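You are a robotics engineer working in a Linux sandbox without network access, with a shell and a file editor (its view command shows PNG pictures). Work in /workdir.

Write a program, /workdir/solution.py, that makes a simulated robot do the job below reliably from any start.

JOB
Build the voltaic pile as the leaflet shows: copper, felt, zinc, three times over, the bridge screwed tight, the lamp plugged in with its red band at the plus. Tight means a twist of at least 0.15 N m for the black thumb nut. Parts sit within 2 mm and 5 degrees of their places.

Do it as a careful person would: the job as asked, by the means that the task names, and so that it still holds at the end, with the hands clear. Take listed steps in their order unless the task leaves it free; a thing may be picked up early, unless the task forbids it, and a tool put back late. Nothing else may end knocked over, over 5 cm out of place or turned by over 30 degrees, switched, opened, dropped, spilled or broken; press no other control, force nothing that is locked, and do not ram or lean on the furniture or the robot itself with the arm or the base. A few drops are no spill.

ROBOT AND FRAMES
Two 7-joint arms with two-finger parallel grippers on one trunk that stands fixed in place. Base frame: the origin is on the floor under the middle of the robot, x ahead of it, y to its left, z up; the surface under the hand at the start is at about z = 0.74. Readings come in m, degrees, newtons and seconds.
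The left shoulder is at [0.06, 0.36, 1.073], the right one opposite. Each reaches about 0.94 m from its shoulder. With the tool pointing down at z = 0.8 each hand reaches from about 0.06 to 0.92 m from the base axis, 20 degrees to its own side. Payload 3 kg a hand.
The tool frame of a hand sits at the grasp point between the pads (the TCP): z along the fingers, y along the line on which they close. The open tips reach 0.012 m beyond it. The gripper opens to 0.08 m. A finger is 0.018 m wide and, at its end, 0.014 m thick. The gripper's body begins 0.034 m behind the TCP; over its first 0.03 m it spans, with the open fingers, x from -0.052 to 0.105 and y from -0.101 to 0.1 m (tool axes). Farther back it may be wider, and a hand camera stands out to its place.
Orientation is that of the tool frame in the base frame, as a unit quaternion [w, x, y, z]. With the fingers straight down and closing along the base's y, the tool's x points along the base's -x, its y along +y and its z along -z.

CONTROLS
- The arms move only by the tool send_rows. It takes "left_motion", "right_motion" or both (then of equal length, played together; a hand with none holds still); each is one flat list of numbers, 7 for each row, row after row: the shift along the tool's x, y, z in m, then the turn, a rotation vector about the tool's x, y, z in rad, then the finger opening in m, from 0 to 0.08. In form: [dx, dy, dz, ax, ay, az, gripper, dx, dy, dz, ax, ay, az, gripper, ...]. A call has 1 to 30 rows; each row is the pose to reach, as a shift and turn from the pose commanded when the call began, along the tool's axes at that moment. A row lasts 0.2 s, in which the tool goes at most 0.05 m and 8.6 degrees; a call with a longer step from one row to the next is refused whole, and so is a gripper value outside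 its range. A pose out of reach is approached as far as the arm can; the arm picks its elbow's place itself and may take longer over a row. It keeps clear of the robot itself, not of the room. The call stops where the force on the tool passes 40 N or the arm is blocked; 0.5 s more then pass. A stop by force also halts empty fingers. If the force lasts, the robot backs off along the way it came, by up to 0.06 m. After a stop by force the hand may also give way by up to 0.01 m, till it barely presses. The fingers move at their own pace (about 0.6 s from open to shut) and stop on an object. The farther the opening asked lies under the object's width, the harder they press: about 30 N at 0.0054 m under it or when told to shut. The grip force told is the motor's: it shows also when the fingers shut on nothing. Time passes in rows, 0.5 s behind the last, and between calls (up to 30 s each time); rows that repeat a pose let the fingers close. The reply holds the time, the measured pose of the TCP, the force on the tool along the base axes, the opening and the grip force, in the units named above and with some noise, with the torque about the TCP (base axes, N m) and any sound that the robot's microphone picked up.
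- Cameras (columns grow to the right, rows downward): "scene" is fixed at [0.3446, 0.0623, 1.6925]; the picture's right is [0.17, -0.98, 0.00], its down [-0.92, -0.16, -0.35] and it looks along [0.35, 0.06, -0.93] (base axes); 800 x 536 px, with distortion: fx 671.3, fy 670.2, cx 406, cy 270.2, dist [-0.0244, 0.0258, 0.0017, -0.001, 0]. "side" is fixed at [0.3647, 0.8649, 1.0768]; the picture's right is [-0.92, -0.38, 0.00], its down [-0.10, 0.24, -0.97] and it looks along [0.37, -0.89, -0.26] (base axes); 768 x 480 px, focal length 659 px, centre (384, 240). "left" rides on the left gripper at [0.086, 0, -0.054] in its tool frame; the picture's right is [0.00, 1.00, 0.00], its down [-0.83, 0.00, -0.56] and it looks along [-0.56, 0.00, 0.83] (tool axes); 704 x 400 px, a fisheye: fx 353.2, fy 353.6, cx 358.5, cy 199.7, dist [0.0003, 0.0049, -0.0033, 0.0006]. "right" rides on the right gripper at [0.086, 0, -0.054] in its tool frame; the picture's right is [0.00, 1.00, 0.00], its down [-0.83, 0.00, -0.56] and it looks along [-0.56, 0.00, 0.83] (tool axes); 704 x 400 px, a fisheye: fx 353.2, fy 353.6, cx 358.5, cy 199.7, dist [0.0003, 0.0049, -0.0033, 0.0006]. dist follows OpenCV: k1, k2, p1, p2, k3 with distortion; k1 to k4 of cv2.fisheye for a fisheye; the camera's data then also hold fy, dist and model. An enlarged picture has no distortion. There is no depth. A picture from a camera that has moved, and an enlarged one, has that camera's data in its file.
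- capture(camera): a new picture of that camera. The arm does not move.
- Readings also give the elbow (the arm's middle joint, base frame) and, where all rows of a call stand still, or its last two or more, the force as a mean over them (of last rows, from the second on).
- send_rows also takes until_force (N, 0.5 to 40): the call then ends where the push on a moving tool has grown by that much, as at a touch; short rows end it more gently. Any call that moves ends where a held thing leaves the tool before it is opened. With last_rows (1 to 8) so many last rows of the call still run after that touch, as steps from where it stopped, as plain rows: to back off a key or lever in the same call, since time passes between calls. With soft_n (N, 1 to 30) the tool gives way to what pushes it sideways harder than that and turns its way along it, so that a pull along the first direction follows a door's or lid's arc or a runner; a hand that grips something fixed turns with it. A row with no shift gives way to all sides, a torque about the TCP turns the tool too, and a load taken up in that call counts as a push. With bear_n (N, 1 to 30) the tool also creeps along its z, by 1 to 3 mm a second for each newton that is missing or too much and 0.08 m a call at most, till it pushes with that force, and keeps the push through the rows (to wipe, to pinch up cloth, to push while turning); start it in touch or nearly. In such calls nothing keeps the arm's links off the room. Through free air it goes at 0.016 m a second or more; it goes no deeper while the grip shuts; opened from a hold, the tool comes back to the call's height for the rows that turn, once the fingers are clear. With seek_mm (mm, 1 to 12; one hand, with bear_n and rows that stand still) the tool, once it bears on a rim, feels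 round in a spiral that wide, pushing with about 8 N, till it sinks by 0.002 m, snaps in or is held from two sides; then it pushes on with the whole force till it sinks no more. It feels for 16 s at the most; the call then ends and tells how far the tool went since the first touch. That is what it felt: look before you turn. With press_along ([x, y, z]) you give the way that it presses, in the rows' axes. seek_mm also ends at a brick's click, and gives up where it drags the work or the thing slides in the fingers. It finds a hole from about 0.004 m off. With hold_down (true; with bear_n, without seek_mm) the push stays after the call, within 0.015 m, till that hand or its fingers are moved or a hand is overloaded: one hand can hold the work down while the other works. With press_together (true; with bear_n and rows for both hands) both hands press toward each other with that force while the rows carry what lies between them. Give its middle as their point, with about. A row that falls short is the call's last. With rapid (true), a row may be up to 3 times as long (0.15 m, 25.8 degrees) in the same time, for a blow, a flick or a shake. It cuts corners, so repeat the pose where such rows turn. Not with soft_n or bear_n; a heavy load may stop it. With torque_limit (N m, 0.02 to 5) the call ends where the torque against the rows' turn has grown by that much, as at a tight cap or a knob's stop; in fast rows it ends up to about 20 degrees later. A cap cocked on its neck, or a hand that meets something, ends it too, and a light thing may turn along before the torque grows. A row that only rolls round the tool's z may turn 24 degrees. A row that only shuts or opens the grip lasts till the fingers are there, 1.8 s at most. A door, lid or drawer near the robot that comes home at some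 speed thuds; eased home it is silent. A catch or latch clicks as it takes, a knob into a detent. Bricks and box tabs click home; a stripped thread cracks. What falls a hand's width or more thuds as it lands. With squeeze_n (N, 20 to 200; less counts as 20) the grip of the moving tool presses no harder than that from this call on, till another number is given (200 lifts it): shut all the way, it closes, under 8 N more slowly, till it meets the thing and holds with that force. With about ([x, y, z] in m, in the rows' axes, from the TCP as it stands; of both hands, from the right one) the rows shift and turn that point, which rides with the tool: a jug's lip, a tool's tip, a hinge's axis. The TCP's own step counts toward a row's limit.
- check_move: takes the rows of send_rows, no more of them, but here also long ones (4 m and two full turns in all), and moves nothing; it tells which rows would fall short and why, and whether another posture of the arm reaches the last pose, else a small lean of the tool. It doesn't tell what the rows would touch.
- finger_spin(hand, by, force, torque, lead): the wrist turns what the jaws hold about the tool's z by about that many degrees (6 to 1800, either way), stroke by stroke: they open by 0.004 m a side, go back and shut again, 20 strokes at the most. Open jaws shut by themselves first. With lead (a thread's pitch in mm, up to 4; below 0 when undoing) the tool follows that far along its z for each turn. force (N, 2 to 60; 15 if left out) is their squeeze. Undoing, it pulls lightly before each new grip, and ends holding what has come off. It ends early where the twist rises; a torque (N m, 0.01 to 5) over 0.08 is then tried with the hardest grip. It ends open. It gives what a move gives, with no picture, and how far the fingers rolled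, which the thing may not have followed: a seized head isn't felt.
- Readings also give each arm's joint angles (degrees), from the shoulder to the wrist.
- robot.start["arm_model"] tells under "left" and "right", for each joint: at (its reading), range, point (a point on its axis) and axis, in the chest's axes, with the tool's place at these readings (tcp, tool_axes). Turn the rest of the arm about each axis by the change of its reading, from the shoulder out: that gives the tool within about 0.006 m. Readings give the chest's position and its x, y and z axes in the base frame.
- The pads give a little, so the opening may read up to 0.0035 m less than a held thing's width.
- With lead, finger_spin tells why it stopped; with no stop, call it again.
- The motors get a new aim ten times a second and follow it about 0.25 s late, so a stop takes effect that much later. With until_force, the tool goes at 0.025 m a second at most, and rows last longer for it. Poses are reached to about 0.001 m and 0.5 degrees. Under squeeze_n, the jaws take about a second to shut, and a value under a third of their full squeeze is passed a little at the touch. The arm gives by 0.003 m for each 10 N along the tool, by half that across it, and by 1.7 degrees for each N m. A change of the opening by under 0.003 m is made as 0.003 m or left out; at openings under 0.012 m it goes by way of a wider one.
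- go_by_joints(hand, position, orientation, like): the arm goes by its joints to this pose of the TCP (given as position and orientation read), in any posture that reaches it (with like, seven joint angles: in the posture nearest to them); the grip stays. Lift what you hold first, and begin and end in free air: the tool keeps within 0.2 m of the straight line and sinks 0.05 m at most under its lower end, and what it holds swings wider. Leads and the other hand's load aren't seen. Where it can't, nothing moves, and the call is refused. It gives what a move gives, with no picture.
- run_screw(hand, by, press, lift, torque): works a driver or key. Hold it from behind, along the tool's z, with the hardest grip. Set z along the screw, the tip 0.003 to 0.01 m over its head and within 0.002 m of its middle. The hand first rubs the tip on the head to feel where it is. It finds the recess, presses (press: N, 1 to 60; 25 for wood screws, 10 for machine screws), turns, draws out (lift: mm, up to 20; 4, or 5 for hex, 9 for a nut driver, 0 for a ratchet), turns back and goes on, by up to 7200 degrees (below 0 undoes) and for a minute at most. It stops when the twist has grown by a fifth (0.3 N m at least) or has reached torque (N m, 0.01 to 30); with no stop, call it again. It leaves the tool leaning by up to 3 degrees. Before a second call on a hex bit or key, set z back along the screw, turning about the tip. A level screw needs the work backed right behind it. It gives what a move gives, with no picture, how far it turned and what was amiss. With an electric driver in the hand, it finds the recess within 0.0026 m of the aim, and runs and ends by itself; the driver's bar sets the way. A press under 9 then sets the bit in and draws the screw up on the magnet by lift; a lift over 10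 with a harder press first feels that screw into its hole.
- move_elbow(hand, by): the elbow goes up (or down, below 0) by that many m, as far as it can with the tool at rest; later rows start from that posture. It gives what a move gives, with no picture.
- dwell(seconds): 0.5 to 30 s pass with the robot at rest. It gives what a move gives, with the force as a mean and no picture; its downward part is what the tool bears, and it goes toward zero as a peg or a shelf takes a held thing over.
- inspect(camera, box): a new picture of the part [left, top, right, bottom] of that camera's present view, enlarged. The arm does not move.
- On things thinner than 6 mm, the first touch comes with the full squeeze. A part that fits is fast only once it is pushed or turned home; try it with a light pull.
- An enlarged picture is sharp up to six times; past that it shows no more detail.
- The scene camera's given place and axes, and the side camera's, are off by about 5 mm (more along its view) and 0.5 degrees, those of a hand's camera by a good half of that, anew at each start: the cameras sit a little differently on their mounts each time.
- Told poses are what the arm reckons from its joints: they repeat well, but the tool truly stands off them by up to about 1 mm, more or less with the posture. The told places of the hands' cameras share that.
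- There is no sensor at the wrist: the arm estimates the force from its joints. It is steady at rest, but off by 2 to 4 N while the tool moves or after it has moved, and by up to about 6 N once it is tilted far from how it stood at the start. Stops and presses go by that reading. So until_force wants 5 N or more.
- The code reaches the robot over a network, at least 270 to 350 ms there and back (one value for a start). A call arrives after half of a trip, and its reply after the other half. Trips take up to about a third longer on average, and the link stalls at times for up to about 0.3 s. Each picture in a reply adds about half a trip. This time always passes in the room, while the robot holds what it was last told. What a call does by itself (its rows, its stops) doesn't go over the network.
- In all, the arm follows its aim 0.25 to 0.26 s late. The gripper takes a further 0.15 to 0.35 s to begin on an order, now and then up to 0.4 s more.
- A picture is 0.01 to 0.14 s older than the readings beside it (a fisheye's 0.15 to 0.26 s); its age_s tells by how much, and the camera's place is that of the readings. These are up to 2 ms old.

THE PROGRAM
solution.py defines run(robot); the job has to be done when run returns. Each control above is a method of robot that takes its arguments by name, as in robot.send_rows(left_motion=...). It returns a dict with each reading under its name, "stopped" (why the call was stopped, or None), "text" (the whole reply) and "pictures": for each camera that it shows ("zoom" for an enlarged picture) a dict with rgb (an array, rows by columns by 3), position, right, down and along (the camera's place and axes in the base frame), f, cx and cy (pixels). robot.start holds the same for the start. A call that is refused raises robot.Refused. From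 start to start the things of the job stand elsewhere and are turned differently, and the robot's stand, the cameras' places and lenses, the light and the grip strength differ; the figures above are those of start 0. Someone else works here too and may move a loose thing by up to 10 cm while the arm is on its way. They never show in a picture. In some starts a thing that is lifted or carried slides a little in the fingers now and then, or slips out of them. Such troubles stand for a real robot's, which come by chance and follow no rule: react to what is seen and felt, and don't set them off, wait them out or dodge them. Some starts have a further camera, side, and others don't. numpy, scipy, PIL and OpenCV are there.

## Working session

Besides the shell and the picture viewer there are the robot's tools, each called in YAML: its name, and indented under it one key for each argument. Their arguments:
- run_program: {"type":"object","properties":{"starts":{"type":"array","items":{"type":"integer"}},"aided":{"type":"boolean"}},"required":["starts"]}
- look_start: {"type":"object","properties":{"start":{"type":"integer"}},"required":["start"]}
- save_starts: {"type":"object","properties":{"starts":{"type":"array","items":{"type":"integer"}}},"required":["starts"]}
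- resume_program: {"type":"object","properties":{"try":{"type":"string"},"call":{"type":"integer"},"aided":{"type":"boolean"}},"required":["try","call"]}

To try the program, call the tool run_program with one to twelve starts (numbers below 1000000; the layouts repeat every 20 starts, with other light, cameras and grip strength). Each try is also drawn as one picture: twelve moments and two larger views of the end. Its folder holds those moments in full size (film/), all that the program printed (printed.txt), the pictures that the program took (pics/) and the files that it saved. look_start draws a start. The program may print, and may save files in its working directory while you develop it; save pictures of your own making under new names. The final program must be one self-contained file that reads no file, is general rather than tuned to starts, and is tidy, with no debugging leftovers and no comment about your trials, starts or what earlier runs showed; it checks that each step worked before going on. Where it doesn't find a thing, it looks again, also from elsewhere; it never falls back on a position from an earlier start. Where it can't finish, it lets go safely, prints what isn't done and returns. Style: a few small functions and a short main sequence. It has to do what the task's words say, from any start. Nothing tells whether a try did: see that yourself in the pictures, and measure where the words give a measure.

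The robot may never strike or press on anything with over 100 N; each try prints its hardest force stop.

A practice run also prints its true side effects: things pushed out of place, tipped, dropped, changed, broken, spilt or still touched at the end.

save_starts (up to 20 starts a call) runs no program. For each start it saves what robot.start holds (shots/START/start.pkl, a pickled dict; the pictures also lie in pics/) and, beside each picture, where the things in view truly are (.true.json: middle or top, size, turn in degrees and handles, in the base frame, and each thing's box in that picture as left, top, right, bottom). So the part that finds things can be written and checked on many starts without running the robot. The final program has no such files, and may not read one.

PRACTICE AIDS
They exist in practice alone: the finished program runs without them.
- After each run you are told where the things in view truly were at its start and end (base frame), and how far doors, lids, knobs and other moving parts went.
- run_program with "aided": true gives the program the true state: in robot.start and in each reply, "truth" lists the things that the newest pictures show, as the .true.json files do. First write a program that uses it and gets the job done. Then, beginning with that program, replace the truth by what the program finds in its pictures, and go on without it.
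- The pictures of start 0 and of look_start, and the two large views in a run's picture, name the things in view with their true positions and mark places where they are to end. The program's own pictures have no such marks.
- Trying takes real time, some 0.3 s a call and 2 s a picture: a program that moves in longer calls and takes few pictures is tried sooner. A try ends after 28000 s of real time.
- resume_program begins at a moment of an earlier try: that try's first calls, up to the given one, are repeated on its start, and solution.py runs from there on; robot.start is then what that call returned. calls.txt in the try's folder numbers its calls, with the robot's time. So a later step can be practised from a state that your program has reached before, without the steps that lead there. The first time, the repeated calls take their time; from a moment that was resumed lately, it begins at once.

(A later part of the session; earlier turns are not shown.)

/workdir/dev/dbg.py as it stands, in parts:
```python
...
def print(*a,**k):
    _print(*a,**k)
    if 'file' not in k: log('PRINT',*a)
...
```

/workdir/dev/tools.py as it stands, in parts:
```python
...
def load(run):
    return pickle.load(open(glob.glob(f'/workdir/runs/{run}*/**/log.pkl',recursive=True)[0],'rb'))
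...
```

```bash
cd /workdir/dev; cat p3_vision.py p4_arm.py
```

```text
# ---------------------------------------------------------------- seeing

def tones(rgb):
    """Lightness, redness and yellowness."""
    q = np.log(np.maximum(rgb, 0) + 6)
    return q.mean(-1), q[..., 0] - q[..., 1], (q[..., 0] + q[..., 1]) / 2 - q[..., 2]


def ramp(value, low, high):
    return np.clip((value - low) / (high - low), 0, 1)


class View:
    """A picture of a hand camera. base and fix correct its told pose; wood is the table's tint in it."""

    def __init__(self, picture, base=np.eye(4), fix=np.eye(4), wood=None):
        axes = np.column_stack([picture["right"], picture["down"], picture["along"]])
        self.told = base @ pose(picture["position"], Rotation.from_matrix(axes).as_matrix())
        self.pose = self.told @ fix
        self.focal = np.array([picture["f"], picture.get("fy", picture["f"])])
        self.centre = np.array([picture["cx"], picture["cy"]]) - 0.25
        self.fisheye = [*picture["dist"][::-1], 1] if picture.get("model") == "fisheye" else None
        self.image = cv2.GaussianBlur(picture["rgb"].astype(np.float32), (0, 0), 0.7)
        self.size = np.array(self.image.shape[1::-1])
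        light, red, yellow = tones(self.image)
        self.wood = wood or (np.median(red[:230, 100:-100]), np.median(yellow[:230, 100:-100]))
        red, yellow = red - self.wood[0], yellow - self.wood[1]
        wooden = (abs(red - 0.05) < 0.12) & (abs(yellow - 0.08) < 0.17)
        light = light - np.median(light[wooden] if wooden.any() else light)
        grey = ramp(yellow, -0.1, -0.2) * ramp(yellow, -0.7, -0.55) * ramp(red, 0.05, -0.05)
        glare = ramp(self.image[..., 0], 235, 250) * ramp(light, 0.1, 0.2) * ramp(yellow, -0.12, -0.02)
        brass, scarlet = ramp(yellow - red, 0.25, 0.45), ramp(red - yellow, 0.1, 0.3) * ramp(red, 0.1, 0.25)
        copper = np.maximum(ramp(red + yellow, 0.38, 0.5), glare) * (1 - brass) * (1 - scarlet)
        self.colours = np.stack([grey * ramp(light, -0.15, -0.35), grey * ramp(light, -0.7, -0.5),
                                 ramp(yellow, -0.55, -0.7), copper, np.maximum(brass, 0.6 * glare), scarlet])

    def project(self, points):
        c = (points - self.pose[:3, 3]) @ self.pose[:3, :3]
        if self.fisheye is None:
            scale = 1 / np.maximum(c[..., 2], MM)
        else:
            r = np.hypot(c[..., 0], c[..., 1]) + 1e-12
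            theta = np.arctan2(r, c[..., 2])
            scale = theta * np.polyval(self.fisheye, theta ** 2) / r
        return c[..., :2] * scale[..., None] * self.focal + self.centre

    def inside(self, pixels, margin=3):
        return ((pixels > margin) & (pixels < self.size - 1 - margin)).all(-1)

    def colour_at(self, colour, points):
        """How much the points look like that colour class, from 0 to 1; 0.4 out of view."""
        pixels = self.project(points)
        col, row = np.moveaxis(np.clip(pixels + 0.5, 0, self.size - 1).astype(int), -1, 0)
        return np.where(self.inside(pixels, 0), self.colours[colour, row, col], 0.4)


def paint_match(view, model, poses):
    """For each pose: the area that has the model's colours less the area that hasn't, and the share that has."""
    points = carry(poses, model.paint[:, :3])
    to_eye = view.pose[:3, 3] - points
    facing = np.sum(model.paint[:, 3:6] @ np.swapaxes(poses[..., :3, :3], -1, -2) * to_eye, -1)
    area = model.paint[:, 6] * np.maximum(facing, 0) / np.linalg.norm(to_eye, axis=-1) ** 3
    right = np.sum(area * view.colour_at(model.paint[:, 7].astype(int), points), -1)
    return 2 * right - area.sum(-1), right / (area.sum(-1) + 1e-9)


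def edge_points(view, edges, T):
    """Where the edges lie as the camera sees them, their outward directions, and which are visible."""
    R = T[:3, :3].T
    points = carry(T, edges[:, :3])
    to_eye = unit(view.pose[:3, 3] - points)
    outward = unit(np.cross(edges[:, 3:6] @ R, to_eye))
    visible = (np.sum(edges[:, 6:9] @ R * to_eye, 1) >= 0) & (np.sum(edges[:, 9:12] @ R * to_eye, 1) <= 0)
    return points + outward * edges[:, 15:], outward, visible


def seek_edges(view, edges, T, reach):
    """Looks across each edge, reach mm to both sides. Gives for the edges that it finds: their rows,
    the pixels found, the normals and the pixels per mm; and how many edges were in view."""
    points, outward, visible = edge_points(view, edges, T)
    pixels = view.project(points)
    visible &= view.inside(pixels)
    tangent = unit(view.project(points + edges[:, 3:6] @ T[:3, :3].T * MM) - pixels)
    normal = tangent[:, ::-1] * [1, -1]
    scale = np.sum(normal * (view.project(points + outward * MM) - pixels), 1)
    normal, scale = normal * np.sign(scale)[:, None], np.abs(scale) + 1e-9
    n = int(np.clip(2 * reach * np.median(scale), 3, 120)) + 3
    across = np.arange(-n, n + 1) / 2
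    strip = (pixels[:, None] + across[:, None] * normal[:, None]).astype(np.float32)
    profile = sum(cv2.remap(view.image, strip + np.float32(side * tangent[:, None]), None, cv2.INTER_CUBIC,
                            borderMode=cv2.BORDER_REPLICATE) for side in (-1.5, 0, 1.5)) / 3
    slope, colour, across = (profile[:, :-4] - profile[:, 4:]) / 2, edges[:, 12:15], across[3:-3]
    strength = np.where(colour.any(1)[:, None], np.einsum("nsc,nc->ns", slope, colour), np.linalg.norm(slope, axis=2))
    before, here, after = strength[:, :-2], strength[:, 1:-1], strength[:, 2:]
    peaks = np.where((here >= before) & (here > after) & (here > 3), here * np.exp(-(across / across[-1]) ** 2), 0)
    found = visible & peaks.any(1)
    best = peaks.argmax(1)[found]
    a, b, c = before[found, best], here[found, best], after[found, best]
    offset = across[best] + (a - c) / (a - 2 * b + c) / 4
    return edges[found], pixels[found] + offset[:, None] * normal[found], normal[found], scale[found], visible.sum()


def fit(view, model, start, spread, reaches=(3, 2, 1, 0.6), axes=np.eye(3)):
    """Fits the model's edges to the picture. spread tells how far start may be off (mm and degrees, along axes).
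    Gives the pose and the share of the edges in view that fit."""
    x, prior = np.zeros(6), 1 / np.square(spread)
    for reach in reaches:
        rows, pixels, normal, scale, in_view = seek_edges(view, model.edges, nudge(start, x, axes), reach)
        if len(rows) < 12:
            return start, 0.0

        def misses(step):
            seen = view.project(edge_points(view, rows, nudge(start, step, axes))[0])
            return np.sum((seen - pixels) * normal, 1) / scale

        noise = 0.1 + 0.3 / scale
        miss = misses(x)
        J = np.column_stack([(misses(x + 0.01 * e) - miss) / 0.01 for e in np.eye(6)])
        for _ in range(5):
            weight = 40 / len(rows) / noise ** 2 / (1 + (miss / np.maximum(noise, reach / 4)) ** 2)
            step = -np.linalg.solve(J.T * weight @ J + np.diag(prior), J.T @ (weight * miss) + prior * x)
            x, miss = x + step, miss + J @ step
    return nudge(start, x, axes), np.sum(abs(miss) < 0.2 + 0.4 / scale) / max(in_view, len(model.edges) / 8)


def best_fit(view, model, start, spread, axes=np.eye(3), enough=0.7):
    """Like fit, but begins anew from poses round about for as long as the result is poor."""
    random, best = np.random.default_rng(0), (start, 0.0)
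    for tries in range(16):
        begin = nudge(start, random.normal(size=6) * spread * min(tries, 1), axes)
        best = max(best, fit(view, model, begin, spread, (4, 2.5, 1.5, 1, 0.6), axes), key=lambda found: found[1])
        if best[1] > enough:
            break
    return best


def fit_lying(view, model, start):
    """Fits a thing that lies somewhere. If it lies flat, or at a known height, that makes the fit surer."""
    T, share = best_fit(view, model, start, np.array([3, 3, 3, 8, 8, 5 if model.symmetry > 1 else 0.1]))
    flat = levelled(T, 5)
    if flat is not T:
        bottom = (model.centre(flat)[2] - TABLE) / MM - abs(flat[2, :3]) @ model.half
        drop = min(np.subtract(model.levels, bottom), key=abs)
        known = abs(drop) < 2.5
        T, share = fit(view, model, shift(z=drop * known) @ flat, (2, 2, 0.1 if known else 2, 0.05, 0.05, 2))
    return T, share


def seeds(view, model, around, radius):
    """Spots of the model's colour and size, as points at the height of its top."""
    colour, size = model.seed
    step = max(2, size / 10)
    span = np.arange(-radius - 3 * size, radius + 3 * size, step) * MM
    grid = np.stack(np.broadcast_arrays(around[0] + span[:, None], around[1] + span,
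                                        TABLE + (model.levels[0] + model.middle[2] + model.half[2]) * MM), -1)
    plane = view.colour_at(colour, grid).astype(np.float32)
    spot = cv2.GaussianBlur(plane, (0, 0), 0.5 * size / step) - cv2.GaussianBlur(plane, (0, 0), 1.3 * size / step)
    peaks = (spot == maximum_filter(spot, int(2 * size / step))) & (spot > 0.12)
    peaks &= view.inside(view.project(grid)) & (np.linalg.norm(grid[..., :2] - around[:2], axis=-1) < radius * MM)
    return grid[peaks][np.argsort(-spot[peaks])[:10]]


def paint_fit(view, model, seed, rest):
    """The pose near a seed in which the model, resting in that way, covers its colours best."""
    size, random = max(model.half), np.random.default_rng(0)
    offsets = np.linspace(-1, 1, 7) * (18 if model.seed[0] == RED else size / 4)
    steps = [(dx, dy, 0, 0, 0, yaw) for dx, dy, yaw in product(offsets, offsets, range(0, model.symmetry, 15))]
    poses = nudge(pose((*seed[:2], TABLE + model.levels[0] * MM)), steps) @ rest
    for scale in 0.75 ** np.arange(9):
        best = poses[paint_match(view, model, poses)[0].argmax()]
        spread = np.array([size / 8, size / 8, 0, 0, 0, 5]) * scale
        poses = nudge(best, np.vstack([np.zeros(6), random.normal(size=(60, 6)) * spread]))
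    return best


def detect(view, model, around, radius):
    """The things like the model within radius mm of a point: a list of (pose, quality), the best first."""
    found, kept = [], []
    for seed, rest in product(seeds(view, model, around, radius), model.rests):
        guess = paint_fit(view, model, seed, rest)
        ray = model.centre(guess) - view.pose[:3, 3]
        for height in model.levels if paint_match(view, model, guess)[1] > 0.5 else ():
            start = shift(*ray / ray[2] * (height - model.levels[0])) @ guess
            T, share = fit(view, model, start, (5, 5, 4, 6, 6, 6))
            found.append((T, share * paint_match(view, model, T)[1]))
    for T, quality in sorted(found, key=lambda item: -item[1]):
        if quality > 0.3 and not any(model.overlap(T, other) for other, _ in kept):
            kept.append((T, quality))
    return kept


# ---------------------------------------------------------------- one arm and its camera

CLEAR = TABLE + 0.1     # nothing of the kit reaches this height


def hand_pose(position, yaw, lean=0):
    """The tool pointing down. At yaw 0 its camera is on the robot's side; lean lifts the camera's side."""
    return pose(position) @ turn("z", yaw) @ turn("y", 180 + lean)


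def hand_shape(jaws):
    """Points on the fingers, palm, camera and wrist, in the tool frame."""
    j = jaws / 2
    sheets = [(-9, 9, j - 3, j + 14.5, 12), (-9, 9, j, j + 16, -7), (-10, 10, j, j + 27, -20),
              (-21, 21, 0, 101, -34), (-31, -31, 0, 101, -50), (31, 31, 0, 101, -50), (-52, -28, 0, 18, -43),
              (38, 66, 0, 5, -76), (74, 74, 0, 13, -61), (84, 84, 0, 13, -54), (94, 94, 0, 13, -47), (102, 102, 0, 13, -57),
              (109, 109, 0, 13, -68)]
    points = [(x, y * side, z) for x0, x1, y0, y1, z in sheets for side in (1, -1)
              for x in np.linspace(x0, x1, int(np.ceil((x1 - x0) / 9)) + 1)
              for y in np.linspace(y0, y1, int(np.ceil((y1 - y0) / 9)) + 1)]
    wrist = [(r * np.cos(a), r * np.sin(a), z) for r, z in ((48, -100), (65, -125), (70, -160), (70, -200), (70, -240))
             for a in np.arange(0, 6.2, 0.26)]
    return np.array(points + wrist) * MM


class Arm:
    def __init__(self, robot, side):
        self.robot, self.side, self.sign = robot, side, 1 if side == "left" else -1
        self.shoulder = np.add(robot.start["chest position"], [0.06, 0.36 * self.sign, 0])
        self.base, self.fix, self.wood = np.eye(4), np.eye(4), None
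        self.jaws, self.load, self.held = 80, None, None     # the kind of part in the hand, and its pose there
        self.note(robot.start)
        self.lens = View(robot.start["pictures"][side])
        self.mount = inv(self.pose) @ self.lens.told

    def note(self, reply):
        w, x, y, z = reply[self.side + "_orientation"]
        self.pose = self.base @ pose(reply[self.side + "_position"], Rotation.from_quat([x, y, z, w]).as_matrix())
        self.opening = reply[self.side + "_opening"] / MM
        self.squeeze, self.reply = reply[self.side + "_grasp_force"], reply

    def bearing(self, point):
        ahead = point - self.shoulder
        return np.degrees(np.arctan2(ahead[..., 1], ahead[..., 0]))

    def twist(self, T):
        """How far the wrist is turned from the middle of its range, and the yaw counted from that middle."""
        middle = self.bearing(T[..., :3, 3]) - 45 * self.sign
        twist = (heading(T) - middle + 180) % 360 - 180
        return twist, middle + twist

    def strain(self, T):
        """How awkward each pose is for the arm; infinite where it is out of reach."""
        along = T[..., :3, 2]
        flange = T[..., :3, 3] - 0.207 * along - self.shoulder
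        wrist = flange - 0.088 * unit(flange - along * np.sum(flange * along, -1, keepdims=True))
        stretch = np.linalg.norm(wrist, axis=-1)
        forearm = unit(unit(wrist) - Z * np.clip(5 * (0.75 - stretch[..., None]), 0, 2))
        tilt = angle(along, -Z)
        twist = abs(self.twist(T)[0]) + 0.6 * tilt
        cost = (twist / 120) ** 2 + (tilt / 25) ** 2 + 3 * ramp(stretch, 0.69, 0.712) ** 2
        return np.where((twist < 155) & (tilt < 62) & (stretch < 0.712) & (angle(forearm, along) > 25), cost, np.inf)

    def send(self, poses, start, **options):
        """Plays the poses as rows; tells whether the call ran to its end."""
        steps = inv(start) @ np.array(poses)
        rows = np.column_stack([steps[:, :3, 3], Rotation.from_matrix(steps[:, :3, :3]).as_rotvec(),
                                np.full(len(steps), self.jaws * MM)])
        self.note(self.robot.send_rows(**{self.side + "_motion": rows.ravel().tolist()}, **options))
        if self.load and (self.opening < 10 or self.squeeze < 1):
            self.load = None
            raise Mishap("the part slipped out of the fingers")
        return not self.reply["stopped"]

    def move(self, goal, pace=40, **options):
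        """Goes straight to the goal at pace mm a row, turning the way that the wrist allows."""
        start = self.pose
        if gap(start, goal)[1] < 0.35:
            goal = pose(goal[:3, 3], start[:3, :3])
        spin = self.twist(goal)[1] - self.twist(start)[1]
        way, lean = difference(start, goal)[:3], difference(start, turn("z", -spin) @ goal)[3:]
        n = int(np.ceil(max(np.linalg.norm(way) / pace, (abs(spin) + np.linalg.norm(lean)) / 8, 0.1)))
        poses = [nudge(nudge(start, [*way * s, *lean * s]), [0, 0, 0, 0, 0, spin * s]) for s in np.arange(n + 1) / n]
        poses += [poses[-1]] * 4
        batch = 18 if abs(spin) > 90 else 30
        return all(self.send(poses[i + 1:i + 1 + batch], poses[i], **options) for i in range(0, n, batch))

    def rise(self, height, pace=40, **options):
        return self.move(shift(z=height) @ self.pose, pace, **options)

    def press(self, force, rows, **options):
        """Pushes straight down with that force."""
        self.send([self.pose] * rows, self.pose, bear_n=force, press_along=(-self.pose[2, :3]).tolist(), **options)

    def underside(self, T):
        """The height of the lowest point of the hand and its load."""
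        lowest = carry(T, hand_shape(self.jaws))[:, 2].min()
        return min(lowest, carry(T @ self.held, np.vstack(solids(self.load)))[:, 2].min()) if self.load else lowest

    def reach(self, goal):
        for pace in (30 if self.load else 45, 20):
            self.move(goal, pace)
            if (gap(self.pose, goal) < 4).all():
                return
        raise Mishap(f"the {self.side} hand didn't get where it was sent")

    def travel(self, goal, jaws=None):
        """Goes to the goal by a way that leads over everything on the table; empty jaws open on the way."""
        height = CLEAR + max(T[2, 3] - self.underside(T) for T in (self.pose, goal))
        up, over = (shift(z=max(0, height - T[2, 3]) / MM) @ T for T in (self.pose, goal))
        far = apart(self.pose, goal) > 8 or gap(self.pose, goal)[1] > 8
        if far and gap(up, self.pose)[0] > 3:
            self.reach(up)
        if jaws and not self.load:
            self.jaws = jaws
        if far and gap(over, goal)[0] > 3:
            self.reach(over)
        self.reach(goal)

    def grip(self, opening):
        self.jaws = opening
        self.send([self.pose] * 2, self.pose)

    def let_go(self):
        self.load = None
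        self.grip(min(80, self.opening + 10))

    def park(self):
        home = hand_pose((0.38, 0.44 * self.sign, 1.0), -30 * self.sign)
        if gap(self.pose, home)[0] > 20:
            self.travel(home)

    def watch(self, point, distance=280, yaw=0, lean=20):
        """Brings the camera to face the point from so many mm away, more slantwise where the reach is short."""
        for slant in range(0, 44, 4):
            T = turn("z", self.bearing(point)) @ turn("y", -slant) @ hand_pose((0, 0, 0), yaw, lean)
            camera = T @ self.mount
            T[:3, 3] = point - unit(camera[:3, 2] - 0.15 * camera[:3, 1]) * distance * MM - camera[:3, 3]
            T[2, 3] += max(0, CLEAR - self.underside(T))
            if self.strain(T) < 4 + slant / 4:
                break
        self.travel(T, 80)

    def look(self, point=None, radius=None):
        """The whole picture, or an enlarged one of what lies within radius mm of the point."""
        if point is None:
            picture = self.robot.capture(camera=self.side)["pictures"][self.side]
        else:
            self.lens.pose = self.pose @ self.mount @ self.fix
            distance = np.linalg.norm(point - self.lens.pose[:3, 3]) / MM
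            half = np.clip(self.lens.focal[0] * np.arctan2(radius, distance), 30, 199)
            middle = np.clip(self.lens.project(point), half, self.lens.size - half)
            box = [int(edge) for edge in (*middle - half, *middle + half)]
            picture = self.robot.inspect(camera=self.side, box=box)["pictures"]["zoom"]
        return View(picture, self.base, self.fix, self.wood)

    def look_at(self, model, T):
        return self.look(model.centre(T), min(130, 1.3 * max(model.half) + 10))


def calibrate(arm, stand):
    """Finds how the camera truly sits on the hand, from five views of the stand. Gives the stand's pose."""
    views = []
    for distance, yaw, lean in ((244, 0, 0), (222, -60, 0), (240, 0, 30), (233, 30, -10), (220, 60, 25)):
        arm.watch(stand[:3, 3], distance, yaw - 20 * arm.sign, lean)
        views.append(arm.look(stand[:3, 3], 120))
    for spread in (5, 2, 1, 1):
        seen = []
        for view in views:
            view.pose = view.told @ arm.fix
            reaches = np.array([2, 1.4, 1, 0.6, 0.4, 0.3]) * (spread + 1)
            seen.append(inv(view.pose) @ fit(view, MODELS["stand"], stand, np.full(6, spread), reaches)[0])

        def misses(x):
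            fix, place = nudge(np.eye(4), x[:6]), nudge(stand, [*x[6:9], 0, 0, x[9]])
            errors = [difference(place, view.told @ fix @ T) * [1, 1, 1, 2, 2, 2] for view, T in zip(views, seen)]
            return np.concatenate([*errors, x[:3] / 30, x[3:6] / 3])

        x = least_squares(misses, np.zeros(10), loss="soft_l1", f_scale=0.3).x
        arm.fix, stand = nudge(np.eye(4), x[:6]), nudge(stand, [*x[6:9], 0, 0, x[9]])
    if abs(misses(x)).mean() > 0.5:
        arm.fix = np.eye(4)
        raise Mishap("the views of the stand don't agree")
    lift = shift(z=(TABLE - stand[2, 3]) / MM + STAND_TOP)
    arm.base = lift @ arm.base
    arm.note(arm.reply)
    return lift @ stand
```

```bash
cd /workdir/dev; cat p5_bench.py
```

```text
# ---------------------------------------------------------------- what stands and lies where

@dataclass(eq=False)
class Part:
    kind: str
    pose: np.ndarray


def leaflet_steps():
    """The parts in the order in which they go on, each with its seat on the stand."""
    steps, height = [], PLATE_TOP
    for kind in ("copper", "felt", "zinc") * 3:
        steps.append(Part(kind, shift(POST_X, 0, height)))
        height += 2 * MODELS[kind].half[2]
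    steps.append(Part("bridge", shift((POST_X + STUD_X) / 2, 0, height)))
    steps += [Part("nut", shift(x, 0, height + 4)) for x in (POST_X, STUD_X)]
    return steps + [Part("plug", shift(SOCKET_X))]


class Relief:
    """The heights of the things on the table. Behind them the leaflet leans back from x = wall."""
    CORNER, CELL = np.array([0.1, -0.9]), 2 * MM

    def __init__(self, things, wall):
        heights = np.full((900, 550), TABLE, np.float32)
        for points in sorted(things, key=lambda points: points[:, 2].max()):
            cv2.fillConvexPoly(heights, cv2.convexHull(self.cells(points)), points[:, 2].max())
        slope = TABLE + 1.25 * (self.CORNER[0] + np.arange(550) * self.CELL - wall)
        heights = np.maximum(heights, slope.astype(np.float32))
        self.layers = [cv2.dilate(heights, cv2.getStructuringElement(cv2.MORPH_ELLIPSE, (n, n))) for n in (3, 7)]

    def cells(self, points):
        return np.clip((points[..., :2] - self.CORNER) / self.CELL + 0.5, 0, (549, 899)).astype(np.int32)

    def room(self, poses, points):
        """For each pose, the least height of the points over what is under them (mm): closely and widely taken."""
        points = carry(poses.astype(np.float32), points.astype(np.float32))
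        col, row = np.moveaxis(self.cells(points), -1, 0)
        return [(points[..., 2] - layer[row, col]).min(-1) / MM for layer in self.layers]


class Bench:
    """The two arms, and all that they have seen."""

    def __init__(self, robot):
        self.arms = [Arm(robot, "left"), Arm(robot, "right")]
        self.todo, self.placed, self.loose = leaflet_steps(), [], []
        self.stand, self.holder, self.boards, self.wall = None, None, [], 1.0
        self.failed, self.aim, self.last_seen = [], None, np.array([0.65, -0.4, TABLE])

    def use(self, arm):
        for other in self.arms:
            if other is not arm:
                other.park()
        return arm

    def get_ready(self):
        for arm in self.arms:
            self.use(arm).watch(np.array([0.47, 0.2 * arm.sign, TABLE]))
            arm.wood = arm.look().wood
            self.stand = keep_trying(lambda: calibrate(arm, self.find_stand(arm)), 3)
        self.search()
        self.note_boards()

    def find_stand(self, arm):
        for x, y, yaw in ((0.65, 0.08, 0), (0.6, -0.05, 30), (0.6, 0.2, -30), (0.5, 0.08, 0)):
            spot = np.array([x, y, TABLE])
            arm.watch(spot, 300, yaw)
            for T, _ in detect(arm.look(), MODELS["stand"], spot, 280):
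                T = levelled(T)
                T, share = best_fit(arm.look_at(MODELS["stand"], T), MODELS["stand"], T, np.array([3, 3, 3, 1, 1, 2]), enough=0.5)
                if share > 0.35:
                    return levelled(T)
        raise Mishap("the stand isn't to be seen")

    def check_stand(self, arm):
        """Measures the stand anew, and looks for it if it is gone. Gives the motion from its old pose to the new."""
        model, old = MODELS["stand"], self.stand
        T, share = best_fit(arm.look_at(model, old), model, old, np.array([2, 2, 0.2, 0.05, 0.05, 1]), enough=0.35)
        self.stand = T if share > 0.3 else self.find_stand(arm)
        self.stand[2, 3] = old[2, 3]
        return self.stand @ inv(old)

    def check_holder(self, arm):
        model, old = MODELS["holder"], self.holder
        T, share = best_fit(arm.look(old[:3, 3], 45), model, old, np.array([5, 5, 0.5, 0.05, 0.05, 3]))
        if share < 0.5:
            raise Mishap("the plug's holder isn't to be seen")
        self.holder = T
        return T @ inv(old)

    def free_spot(self, arm):
        """A pose of the hand, upright, over bare table."""
        relief, spots = self.relief(), [np.array([x, y * arm.sign, TABLE]) for x in (0.47, 0.41) for y in (0.2, 0.1, 0.3)]
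        spot = max(spots, key=lambda spot: relief.room(pose(spot), np.vstack([drum(r) for r in range(0, 110, 10)]))[1])
        return hand_pose(spot, arm.bearing(spot))

    def missing(self):
        known = [part.kind for part in self.loose] + [arm.load for arm in self.arms]
        return Counter(step.kind for step in self.todo) - Counter(known)

    def search(self):
        """Looks the table over, beginning where something was last seen, till all parts are accounted for."""
        inner = [np.array([x, y, TABLE]) for x in (0.54, 0.73) for y in (-0.32, -0.14, 0.04, 0.22, 0.4)]
        outer = [np.array([x, y, TABLE]) for x in (0.37, 0.63, 0.8) for y in (-0.45, -0.23, -0.05, 0.13, 0.31, 0.53)]
        for spots, yaw in (([self.last_seen] * bool(self.boards), 0), (inner, 0), (outer, 40)):
            for spot in sorted(spots, key=lambda spot: np.linalg.norm((spot - self.last_seen) * [1, 2, 0])):
                if not self.missing():
                    return
                self.scan(spot, yaw)

    def scan(self, spot, yaw):
        """Renews what is known of the loose parts round a spot."""
        arm = self.use(self.arms[int(spot[1] < 0.1)])
        arm.watch(spot, yaw=yaw * -arm.sign)
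        view, found = arm.look(spot, 150), []
        for kind in {step.kind for step in self.todo}:
            model = MODELS[kind]
            for T, quality in detect(view, model, spot, 150):
                known = [part for part in self.loose if part.kind == kind and gap(part.pose, T)[0] < 6]
                if known or self.on_post(T):
                    found += known
                    continue
                close = arm.look_at(model, T)
                T, share = fit_lying(close, model, T)
                if share * paint_match(close, model, T)[1] > 0.45:
                    found.append(Part(kind, T))
        self.loose = [part for part in self.loose if part not in found and apart(part.pose, pose(spot)) > 90
                      and not any(MODELS[part.kind].overlap(part.pose, new.pose) for new in found)] + found

    def on_post(self, T):
        return any(apart(T, self.stand @ shift(x)) < 15 for x in (POST_X, STUD_X))

    def note_boards(self):
        """The boards, their pegs and the plug's holder are where the parts first lie on them."""
        for part in self.loose:
            foot = pose([*part.pose[:2, 3], TABLE])
            if part.kind == "bridge":
                foot = foot @ turn("z", (heading(part.pose) + 90) % 180 - 90)
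                self.holder = foot @ shift(-119, -4.5, HOLDER_TOP) @ turn("z", 90)
                self.boards += [carry(foot @ shift(-50, 15), block(111, 91, BOARD_TOP)), carry(self.holder, block(15, 22))]
                self.boards += [carry(foot @ shift(x), block(3.5, 17, 23)) for x in (-26.5, 21.5)]
            elif part.kind in ("copper", "felt", "zinc"):
                self.boards += [carry(foot, block(38, 38, BOARD_TOP)), carry(foot, drum(11, 21))]
        self.wall = max([points[:, 0].max() + 0.012 for points in self.boards] + [self.stand[0, 3] + 0.11])

    def relief(self, without=None):
        things = [carry(self.stand, block(110, 60)), carry(self.stand @ shift(STUD_X), drum(8, 46.5))]
        things += [carry(self.stand @ shift(x), drum(4, POST_TOP)) for x in (POST_X, STUD_X)]
        things += [carry(self.stand @ step.pose, solid) for step in self.placed for solid in solids(step.kind)]
        things += [carry(part.pose, solid) for part in self.loose if part is not without for solid in solids(part.kind)]
        return Relief(things + self.boards, self.wall)


def keep_trying(action, times):
    for _ in range(times - 1):
        try:
            return action()
        except Mishap as mishap:
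            print(f"Trying again: {mishap}.")
    return action()


# ---------------------------------------------------------------- choosing hands and grips

def grips(kind):
    """The ways to hold a part: poses of the tool in the part's frame, and how little each one is liked."""
    model = MODELS[kind]
    if kind == "plug":
        ways = product((0,), range(0, 360, 90), range(0, 360, 10), (5.5, 3, 0.5))
    else:
        offsets = (0, -5, 5, -38, 38) if kind == "bridge" else (0,)
        ways = product(offsets, (0,), (0, -10, 10, -20, 20), (3.5,) if kind == "nut" else (4, model.half[2] - 1))
    poses, dislikes = [], []
    for offset, yaw, lean, bite in ways:     # the fingertips go bite mm past the part's middle
        poses.append(shift(*model.middle + offset * X) @ turn("z", yaw) @ turn("y", 180 + lean) @ shift(z=bite - 12))
        dislikes.append(0.2 * abs(bite - 3.5) + abs(offset) / 20 + (yaw % 180 > 0))
    return np.array(poses), np.array(dislikes)


def jaws_for(kind, grip):
    """The opening that clears the part."""
    model = MODELS[kind]
    across = abs(grip[..., :3, 1]) if model.symmetry > 1 else Y
    return 2 * across @ model.half + 8


class Route:
    """The ways to get a part to its seat. It may be put down and taken anew on the bare table in front,
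    to change hands or the grip, and the plug also upright in its holder."""

    def __init__(self, bench, step, source=None):
        self.bench, self.kind, self.relief = bench, step.kind, bench.relief(source)
        model = MODELS[step.kind]
        self.turns = np.array([turn("z", a) for a in range(0, 360, max(model.symmetry, 15))])
        seat = step.pose if step.kind in ("nut", "plug") else shift(step.pose[0, 3] / MM, 0, POST_TOP - 9.5)
        stops = [("seat", bench.stand @ seat)]
        if step.kind == "plug" and bench.holder is not None:
            stops += [("holder", bench.holder @ shift(z=3) @ turn("z", a)) for a in (0, 180)]
        for y in (-0.18, 0.03, 0.24):
            spots = [pose((x, y, TABLE)) for x in (0.47, 0.41)]
            free = [T for T in spots if self.relief.room(T, np.vstack([drum(r) for r in range(0, 70, 10)]))[1] > -1]
            stops += [("table", T @ turn("z", a) @ rest)
                      for T, a, rest in product(free[:1], range(0, model.symmetry, 30), model.rests)]
        self.names, self.stops = np.array([name for name, _ in stops]), np.array([T for _, T in stops])
        self.grips, dislikes = grips(step.kind)
        costs = np.array([self.stop_costs(arm, self.grips).min(1) for arm in bench.arms])     # arm, stop, grip
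        self.to_go = np.where(self.names == "seat", 0, np.inf)
        for _ in range(4):
            self.in_hand = (costs + self.to_go[:, None]).min(1) + dislikes
            self.to_go = np.minimum(self.to_go, 6 + (costs + self.in_hand[:, None]).min((0, 2)))

    def costs(self, arm, places, grips):
        """How awkward it is to hold the part at each place, in each of its like turns, with each grip."""
        hands = places[:, None, None] @ self.turns[:, None] @ grips
        costs = arm.strain(hands)
        jaws = np.broadcast_to(jaws_for(self.kind, grips).round(), costs.shape)
        for opening in np.unique(jaws):
            open_to = np.isfinite(costs) & (jaws == opening)
            close, wide = self.relief.room(hands[open_to], hand_shape(opening))
            costs[open_to] += np.where(close > 0.4, 2 * ramp(wide, 0.4, -2) + 0.5 * ramp(wide, 4, 0), np.inf)
        for side, T in self.bench.failed:
            near = (np.linalg.norm(hands[..., :3, 3] - T[:3, 3], axis=-1) < 0.02) & (angle(hands[..., :3, 0], T[:3, 0]) < 25)
            costs += 3 * near * (side == arm.side)
        return costs

    def stop_costs(self, arm, grips):
        costs = self.costs(arm, self.stops, grips)
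        tilt = angle(grips[:, :3, 2], -Z)
        centred = np.linalg.norm(grips[:, :2, 3], axis=1) < 2 * MM
        costs[0] += np.where((tilt < 4) & centred if self.kind == "nut" else tilt < 32, 0, np.inf)
        return costs

    def best_pick(self, part):
        """The cost, the arm and the grip for taking the part from where it lies."""
        costs = np.array([self.costs(arm, part.pose[None], self.grips)[0] for arm in self.bench.arms])
        costs += self.in_hand[:, None]
        arm, copy, grip = np.unravel_index(costs.argmin(), costs.shape)
        return costs.min(), self.bench.arms[arm], self.turns[copy] @ self.grips[grip]

    def best_stop(self, arm):
        """Where the part in the hand should go next: the stop's name and the part's pose there."""
        costs = self.stop_costs(arm, inv(arm.held)[None])[..., 0] + self.to_go[:, None]
        stop, copy = np.unravel_index(costs.argmin(), costs.shape)
        return (self.names[stop], self.stops[stop] @ self.turns[copy]) if np.isfinite(costs.min()) else (None, None)
```

```bash
cd /workdir/dev; cat p6_job.py dbg.py
```

```text
# ---------------------------------------------------------------- taking and putting down

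def pick_up(bench, step):
    """Takes a part for this step, with the hand and the grip that serve best."""
    bench.search()
    routes = {part: Route(bench, step, part) for part in bench.loose if part.kind == step.kind}
    if not routes:
        raise Mishap(f"no {step.kind} is to be seen")
    part = min(routes, key=lambda part: routes[part].best_pick(part)[0])
    model, route = MODELS[part.kind], routes[part]
    bench.loose.remove(part)
    bench.last_seen = part.pose[:3, 3]
    for _ in range(4):
        cost, arm, grip = route.best_pick(part)
        if np.isinf(cost):
            raise Mishap(f"no hand can take the {part.kind} where it lies")
        bench.aim = arm.side, part.pose @ grip
        bench.use(arm).travel(shift(z=60) @ part.pose @ grip, jaws_for(part.kind, grip))
        expected, view = part.pose, arm.look_at(model, part.pose)
        part.pose, share = fit_lying(view, model, expected)
        if share < 0.45 or paint_match(view, model, part.pose)[1] < 0.5:
            raise Mishap(f"the {part.kind} is no longer where it was")
        if (gap(expected, part.pose) < (4, 6)).all():
            break
    close_on(arm, part, grip)
    return arm


def close_on(arm, part, grip):
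    hand, width = part.pose @ grip, arm.jaws - 8
    arm.move(shift(z=25) @ hand, 20, until_force=15)
    if not arm.move(hand, 5, until_force=8) and gap(arm.pose, hand)[0] > 2:
        arm.rise(30)
        raise Mishap(f"the hand met something on its way to the {part.kind}")
    arm.grip(FELT_GRIP if part.kind == "felt" else 0)
    if not -4.5 < arm.opening - width < 2 or arm.squeeze < 1:
        arm.grip(width + 8)
        raise Mishap(f"the fingers didn't close well on the {part.kind}")
    arm.load, arm.held = part.kind, inv(arm.pose) @ part.pose
    arm.held[1, 3] -= MODELS[part.kind].centre(arm.held)[1]
    arm.rise(20, 5)


def check_load(arm):
    """Measures how the part sits between the fingers. Tells whether it was seen."""
    model = MODELS[arm.load].squashed(arm.opening + 0.3) if arm.load == "felt" else MODELS[arm.load]
    expected, axes = arm.pose @ arm.held, arm.pose[:3, :3]
    view = arm.look_at(model, expected)
    T, share = best_fit(view, model, expected, np.array([3, 0.7, 3, 0.5, 8, 0.5]), axes)
    if gap(expected, T)[1] < 4:
        T, share = fit(view, model, pose(T[:3, 3], expected[:3, :3]), (1, 0.7, 1, 0.05, 0.05, 0.05), axes=axes)
    if share > 0.4:
        arm.held = inv(arm.pose) @ T
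    return share > 0.4


def hover(bench, arm, step):
    """Brings the part over its next stop and measures both. Gives the stop's name and the part's pose there."""
    for _ in range(4):
        name, place = Route(bench, step).best_stop(arm)
        if name is None:
            break
        above = shift(z=entry(name, arm.load) + 38)
        arm.travel(above @ place @ inv(arm.held))
        if not check_load(arm):
            break
        if name == "seat":
            place = bench.check_stand(arm) @ place
        elif name == "holder":
            place = bench.check_holder(arm) @ place
        if (gap(arm.pose, above @ place @ inv(arm.held)) < (6 if name == "table" or arm.load != "nut" else 3, 4)).all():
            return name, place
    return None, None


def entry(name, kind):
    """How far over its pose at a stop a part first meets the post or the holes, in mm."""
    return 0 if name == "table" else PIN if kind == "plug" else 8.5 if kind == "nut" else 9.5


def approach(arm, hand, height):
    """Goes down in two stages, so that the arm settles just over the entry."""
    for more in (15, 3):
        if not arm.move(shift(z=height + more) @ hand, 8, until_force=12):
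            arm.rise(20)
            raise Mishap(f"the {arm.load} met something too soon")


def thread(arm, hand, at_least):
    """Lowers the part to the hand's pose. If it sticks more than at_least mm short, feels for the way in."""
    def short():
        return (arm.pose[2, 3] - hand[2, 3]) / MM

    arm.move(hand, 3, until_force=10)
    for _ in range(2):
        if short() > at_least and arm.load != "felt":
            arm.press(6, 3, seek_mm=2)
    if short() > at_least:
        arm.rise(25, 5)
        raise Mishap(f"the {arm.load} caught on the way in")


def lay_down(bench, arm, place=None):
    """Puts the part on the table, at the given pose or else on any free spot."""
    hand = place @ inv(arm.held) if place is not None else bench.free_spot(arm)
    clearance = (arm.underside(hand) - TABLE) / MM
    arm.travel(shift(z=12 - clearance) @ hand)
    arm.rise(-14, 2, until_force=6)
    part = Part(arm.load, levelled(arm.pose @ arm.held, 30))
    arm.let_go()
    bench.loose.append(part)


def stand_in_holder(bench, arm, place):
    hand = place @ inv(arm.held)
    approach(arm, hand, PIN - 3)
    thread(arm, hand, 4)
    arm.let_go()
    bench.loose.append(Part("plug", shift(z=-3) @ place))


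# ---------------------------------------------------------------- building

def slip_on(bench, arm, step, hand):
    """Threads a disc or the bridge on, and takes it as far down as the hand can go."""
    approach(arm, hand, 9.5)
    depths = np.arange(0, POST_TOP - 9.5 - step.pose[2, 3] / MM, 0.5)
    room = bench.relief().room(np.array([shift(z=-depth) @ hand for depth in depths]), hand_shape(arm.opening + 6))[0]
    depth = depths[room > 2.5].max(initial=0)
    thread(arm, shift(z=-depth) @ hand, depth + 1)
    arm.let_go()


def screw_on(bench, arm, step, hand):
    approach(arm, hand, 8.5)
    if arm.move(shift(z=3) @ hand, 1.5, until_force=6):
        print("The nut went on without a touch.")
    arm.load, stops = None, 0
    for _ in range(8):
        arm.note(arm.robot.finger_spin(hand=arm.side, by=1800, force=15, torque=TWIST, lead=1.25))
        stops = stops + 1 if re.search("twist|too hard", arm.reply["stopped"] or "") else 0
        if stops == 2:
            break
    arm.jaws = arm.opening
    if stops < 2:
        raise Mishap("the nut didn't come tight")


def plug_in(bench, arm, step, hand):
    approach(arm, hand, PIN)
    thread(arm, hand, PIN - 2)
    for force in (28, 35):
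        arm.press(force, 10)
        if "snap" in arm.reply.get("heard", "") or arm.pose[2, 3] - hand[2, 3] < MM:
            break
    arm.let_go()


def is_seated(bench, arm, step):
    """Looks whether the part sits on the stand as it should."""
    model, seat = MODELS[step.kind], bench.stand @ step.pose
    for again in range(2):
        if again:
            arm.watch(seat[:3, 3], 170, 30 * -arm.sign, 0)
            seat = bench.check_stand(arm) @ seat
        else:
            arm.rise((seat[2, 3] - arm.pose[2, 3]) / MM + 65 + 20 * (step.kind == "plug"))
        view = arm.look_at(model, seat)
        T, share = fit(view, model, seat, (0.7, 0.7, 3, 1, 1, 2), (4, 2.5, 1.5, 1, 0.6))
        if share > 0.35 and gap(T, seat)[0] < 2 and paint_match(view, model, T)[1] > 0.4:
            return True
    return False


def install(bench, step):
    """Takes one part, by way of as many stops as it needs, to its seat on the stand."""
    arm = next((arm for arm in bench.arms if arm.load), None) or pick_up(bench, step)
    name, place = hover(bench, arm, step)
    if name == "holder":
        stand_in_holder(bench, arm, place)
    elif name != "seat":
        lay_down(bench, arm, place)
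    else:
        bench.aim = arm.side, place @ inv(arm.held)
        {"nut": screw_on, "plug": plug_in}.get(step.kind, slip_on)(bench, arm, step, place @ inv(arm.held))
        if not is_seated(bench, arm, step):
            raise Mishap(f"the {step.kind} doesn't sit where it should")
        bench.placed.append(bench.todo.pop(0))


def draw_nearer(bench):
    """Slides the stand a little toward the robot by its stud, if its sockets are out of easy reach."""
    sockets = (bench.stand @ shift(SOCKET_X, 0, 20))[:3, 3]
    if min(arm.strain(hand_pose(sockets, arm.bearing(sockets))) for arm in bench.arms) < 3.2:
        return
    arm = bench.use(min(bench.arms, key=lambda arm: np.linalg.norm(bench.holder[:3, 3] - arm.shoulder)))
    yaw = min(heading(bench.stand) + np.array([-360, -180, 0, 180, 360]), key=lambda a: abs(a - arm.bearing(sockets) + 45 * arm.sign))
    arm.travel(hand_pose((bench.stand @ shift(STUD_X, 0, 110))[:3, 3], yaw), 32)
    bench.check_stand(arm)
    hand = hand_pose((bench.stand @ shift(STUD_X, 0, 33))[:3, 3], yaw)
    if arm.move(hand, 8, until_force=8):
        arm.grip(0)
        way = shift(*unit((arm.shoulder - sockets) * [1, 1, 0]) * 38)
        arm.move(way @ arm.pose, 4, until_force=25)
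        bench.stand = way @ bench.stand
        arm.grip(32)
    arm.rise(75)
    bench.check_stand(arm)


def build(bench):
    """Works through the steps; after a mishap the step is taken up again from how things then lie."""
    mishaps = 0
    while bench.todo:
        step = bench.todo[0]
        for _ in range(20):
            try:
                install(bench, step)
            except Mishap as mishap:
                print(f"Step {len(bench.placed) + 1}: {mishap}.")
                bench.failed.append(bench.aim)
            if step in bench.placed:
                break
        else:
            raise Mishap(f"the {step.kind} wouldn't go on")


def clear_hands(bench):
    for arm in sorted(bench.arms, key=lambda arm: -arm.pose[0, 3]):
        if arm.load:
            lay_down(bench, arm)
        arm.park()


def run(robot):
    bench = Bench(robot)
    try:
        bench.get_ready()
        draw_nearer(bench)
        build(bench)
    except (Mishap, robot.Refused) as mishap:
        print(f"Giving up: {mishap}.")
    clear_hands(bench)
    print("Not done: " + ", ".join(step.kind for step in bench.todo) + "." if bench.todo else "The pile is built.")


# ==== debug harness
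import sys,functools,time as _t
np.set_printoptions(suppress=True,precision=2,linewidth=250)
_log=[None]; _n=[0]; _clock=[0,0]
def log(*a):
    if _log[0] is None: _log[0]=open('log.txt','w')
    print(f'[{_clock[1]} {_clock[0]:.0f}s]',*a,file=_log[0],flush=True)
def show(T): return f"{(T[:3,3]*1e3).round(1)} y{heading(T):.1f} t{angle(T[:3,2],Z):.1f}"
def _name(m): return next((k for k,v in MODELS.items() if v.half==m.half and v.seed==m.seed),'?')
def _overlay(view,model,T,tag):
    im=np.clip(view.image,0,255).astype(np.uint8).copy()
    p,o,vis=edge_points(view,model.edges,T)
    for u in view.project(p)[vis]:
        if abs(u).max()<5000: cv2.circle(im,(int(round(u[0]*16)),int(round(u[1]*16))),16,(0,255,0),-1,cv2.LINE_AA,4)
    cv2.imwrite(f'o{_clock[1]:03d}_{tag}.jpg',im[...,::-1])
def _wrapfit(f):
    def g(view,model,start,*a,**k):
        T,q=f(view,model,start,*a,**k); who=sys._getframe(1).f_code.co_name
        if who not in('detect','best_fit','calibrate','fit_lying'):
            pm=paint_match(view,model,T)[1] if model.paint is not None else 0
            log('  fit',who,_name(model),show(T),f'q{q:.2f} p{pm:.2f} d',difference(start,T).round(1)); _overlay(view,model,T,f'{who}_{_name(model)}_{q:.2f}')
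        return T,q
    return g
fit,best_fit,fit_lying=map(_wrapfit,(fit,best_fit,fit_lying))
_print=print
def print(*a,**k):
    _print(*a,**k)
    if 'file' not in k: log('PRINT',*a)
class _Spy:
    def __init__(s,r): s.r=r; s.start=r.start; s.Refused=r.Refused
    def __getattr__(s,name):
        def call(**k):
            out=getattr(s.r,name)(**k); _clock[1]+=1; _clock[0]=out.get('clock',_clock[0])
            side=k.get('hand') or ('left' if 'left_motion' in k else 'right' if 'right_motion' in k else None)
            if side:
                f=sys._getframe(1); names=[]
                while f and len(names)<6:
                    if f.f_code.co_name not in('send','move','<genexpr>','reach','rise','<lambda>'): names.append(f.f_code.co_name)
                    f=f.f_back
                log(side[0].upper(),'<'.join(names[:2]),np.round(np.array(out[side+'_position'])*1e3,1),'F',out[side+'_ft_force'],'o',round(out[side+'_opening']*1e3,1),out[side+'_grasp_force'],{a:b for a,b in k.items() if 'motion' not in a and a not in('hand','press_along')} or '',(out['stopped'] or '')[:110],out.get('heard',''),out.get('fingers rolled',''))
            return out
        return call
_run=run
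def run(robot):
    t0=_t.process_time(); _run(_Spy(robot)); log('cpu',_t.process_time()-t0)
_bp=Route.best_pick; _bs=Route.best_stop
def _bs2(s,arm):
    n,T=_bs(s,arm); log('STOP',s.kind,n,T is not None and show(T@inv(arm.held))); return n,T
Route.best_stop=_bs2
_inst=install
def install(b,step):
    log('==== step',len(b.placed)+1,step.kind); return _inst(b,step)
```

```bash
cd /workdir; ls runs | tail -5; ls runs/025*/ | head -20; head -30 runs/025*/calls.txt | cut -c1-200; grep -n "blocked" runs/025*/log.txt | head -3 | cut -c1-300; python3 - <<'E'
import pickle
s=pickle.load(open('/workdir/shots/0/start.pkl','rb'))
print(s.keys())
print(s['arm_model'])
print(s['text'][:3000])
E
```

```text
024_start12
024_start17
024_start7
024_start9
025_start0
calls.txt
film
film.png
log.txt
o006_find_stand_stand_0.99.jpg
o022_find_stand_stand_0.98.jpg
o035_scan_nut_0.87.jpg
o036_scan_nut_0.93.jpg
o041_scan_zinc_0.81.jpg
o042_scan_nut_0.75.jpg
o043_scan_nut_0.82.jpg
o044_scan_copper_0.81.jpg
o045_scan_plug_0.25.jpg
o046_scan_plug_0.56.jpg
o047_scan_bridge_0.77.jpg
o048_scan_felt_0.96.jpg
o051_scan_plug_0.87.jpg
o052_scan_plug_0.48.jpg
o060_scan_zinc_0.79.jpg
o061_scan_copper_0.78.jpg
1 3.6 s send_rows
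2 6.4 s send_rows
3 6.7 s capture
4 9.6 s send_rows
5 9.9 s capture
6 10.6 s inspect
7 13.5 s send_rows
8 13.8 s inspect
9 17.3 s send_rows
10 17.6 s inspect
11 21.6 s send_rows
12 22.0 s inspect
13 25.7 s send_rows
14 26.0 s inspect
15 29.7 s send_rows
16 30.0 s inspect
17 34.6 s send_rows
18 37.6 s send_rows
19 38.0 s capture
20 41.2 s send_rows
21 41.6 s capture
22 42.3 s inspect
23 45.1 s send_rows
24 45.4 s inspect
25 48.9 s send_rows
26 49.2 s inspect
27 52.8 s send_rows
28 53.1 s inspect
29 56.3 s send_rows
30 56.7 s inspect
357:[495 948s] R travel<park [ 376.7 -380.5  988.3] F [0.2, -0.2, -0.2] o 79.8 0.1  stopped in row 10 (right hand): the arm was blocked; the commanded pose is now the measured one  
364:[505 972s] R travel<park [ 380.4 -440.3 1000.2] F [-0.5, 0.0, 1.0] o 79.8 0.1  stopped in row 9 (right hand): the arm was blocked (forearm on something outside); the commanded pose is now t  
369:[513 993s] R travel<park [ 386.2 -438.3  999.4] F [-0.1, -0.9, -0.7] o 79.8 0.1  stopped in row 12 (right hand): the arm was blocked; the commanded pose is now the measured one  
dict_keys(['stopped', 'text', 'clock', 'left_position', 'left_orientation', 'left_ft_force', 'left_ft_torque', 'left_opening', 'left_grasp_force', 'left_joint angles', 'left_elbow', 'right_position', 'right_orientation', 'right_ft_force', 'right_ft_torque', 'right_opening', 'right_grasp_force', 'right_joint angles', 'right_elbow', 'chest position', 'chest axes', 'pictures', 'arm_model'])
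{'left': {'at': [0.46, -4.56, -0.24, 121.92, 0.0, 62.66, 0.26], 'range': [[-164.0, 164.0], [-99.0, 99.0], [-164.0, 164.0], [6.0, 174.0], [-164.0, 164.0], [-33.0, 179.0], [-209.0, 119.0]], 'point': [[0.06, 0.36, 0.0], [0.06, 0.36, 0.0], [0.0349, 0.3602, 0.315], [0.1171, 0.3599, 0.3216], [0.4961, 0.3584, 0.2184], [0.4961, 0.3584, 0.2184], [0.584, 0.358, 0.1114]], 'axis': [[0.0, 0.0, -1.0], [0.008, 1.0, 0.0], [0.0796, -0.0006, -0.9968], [0.0038, 1.0, -0.0003], [-0.8882, 0.0035, 0.4595], [0.0038, 1.0, -0.0003], [0.0003, 0.0003, 1.0]], 'slides': [False, False, False, False, False, False, False], 'tcp': [0.584, 0.358, 0.0114], 'tool_axes': [[-1.0, -0.0006, 0.0003], [-0.0006, 1.0, -0.0003], [-0.0003, -0.0003, -1.0]]}, 'right': {'at': [15.96, 13.28, 3.97, 99.04, -1.03, 67.72, 20.18], 'range': [[-164.0, 164.0], [-99.0, 99.0], [-164.0, 164.0], [6.0, 174.0], [-164.0, 164.0], [-33.0, 179.0], [-209.0, 119.0]], 'point': [[0.06, -0.36, 0.0], [0.06, -0.36, 0.0], [0.1298, -0.34, 0.3075], [0.2052, -0.3125, 0.2886], [0.5686, -0.1804, 0.2193], [0.5686, -0.1804, 0.2193], [0.6512, -0.15, 0.1123]], 'axis': [[0.0, 0.0, 1.0], [-0.275, 0.9614, 0.0], [0.2209, 0.0632, 0.9732], [-0.3391, 0.9406, 0.0159], [0.8684, 0.3195, -0.3792], [-0.3455, 0.9384, -0.0007], [0.0002, -0.0007, -1.0]], 'slides': [False, False, False, False, False, False, False], 'tcp': [0.6512, -0.1501, 0.0123], 'tool_axes': [[-1.0, -0.0006, -0.0002], [-0.0006, 1.0, -0.0007], [0.0002, -0.0007, -1.0]]}}
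clock: 0.0
left_position: [0.5841, 0.3581, 1.0841]
left_orientation: [0.0, -0.001, 1.0, 0.0]
left_ft_force: [0.0, 0.0, 0.0]
left_ft_torque: [0.0, 0.0, 0.0]
left_opening: 0.08
left_grasp_force: 0.0
left_joint angles: [0.5, -4.6, -0.2, 121.9, 0.0, 62.7, 0.3]
left_elbow: [0.1171, 0.36, 1.3949]
right_position: [0.6515, -0.1497, 1.0854]
right_orientation: [0.0, -0.001, 1.0, 0.0]
right_ft_force: [0.0, 0.0, 0.0]
right_ft_torque: [0.0, 0.0, 0.0]
right_opening: 0.08
right_grasp_force: 0.1
right_joint angles: [16.0, 13.3, 4.0, 99.0, -1.0, 67.7, 20.2]
right_elbow: [0.2051, -0.3119, 1.362]
chest position: [0.0001, 0.0001, 1.0729]
chest axes: [[1.0, 0.0004, 0.0], [-0.0004, 1.0, 0.0], [0.0, 0.0, 1.0]]
```

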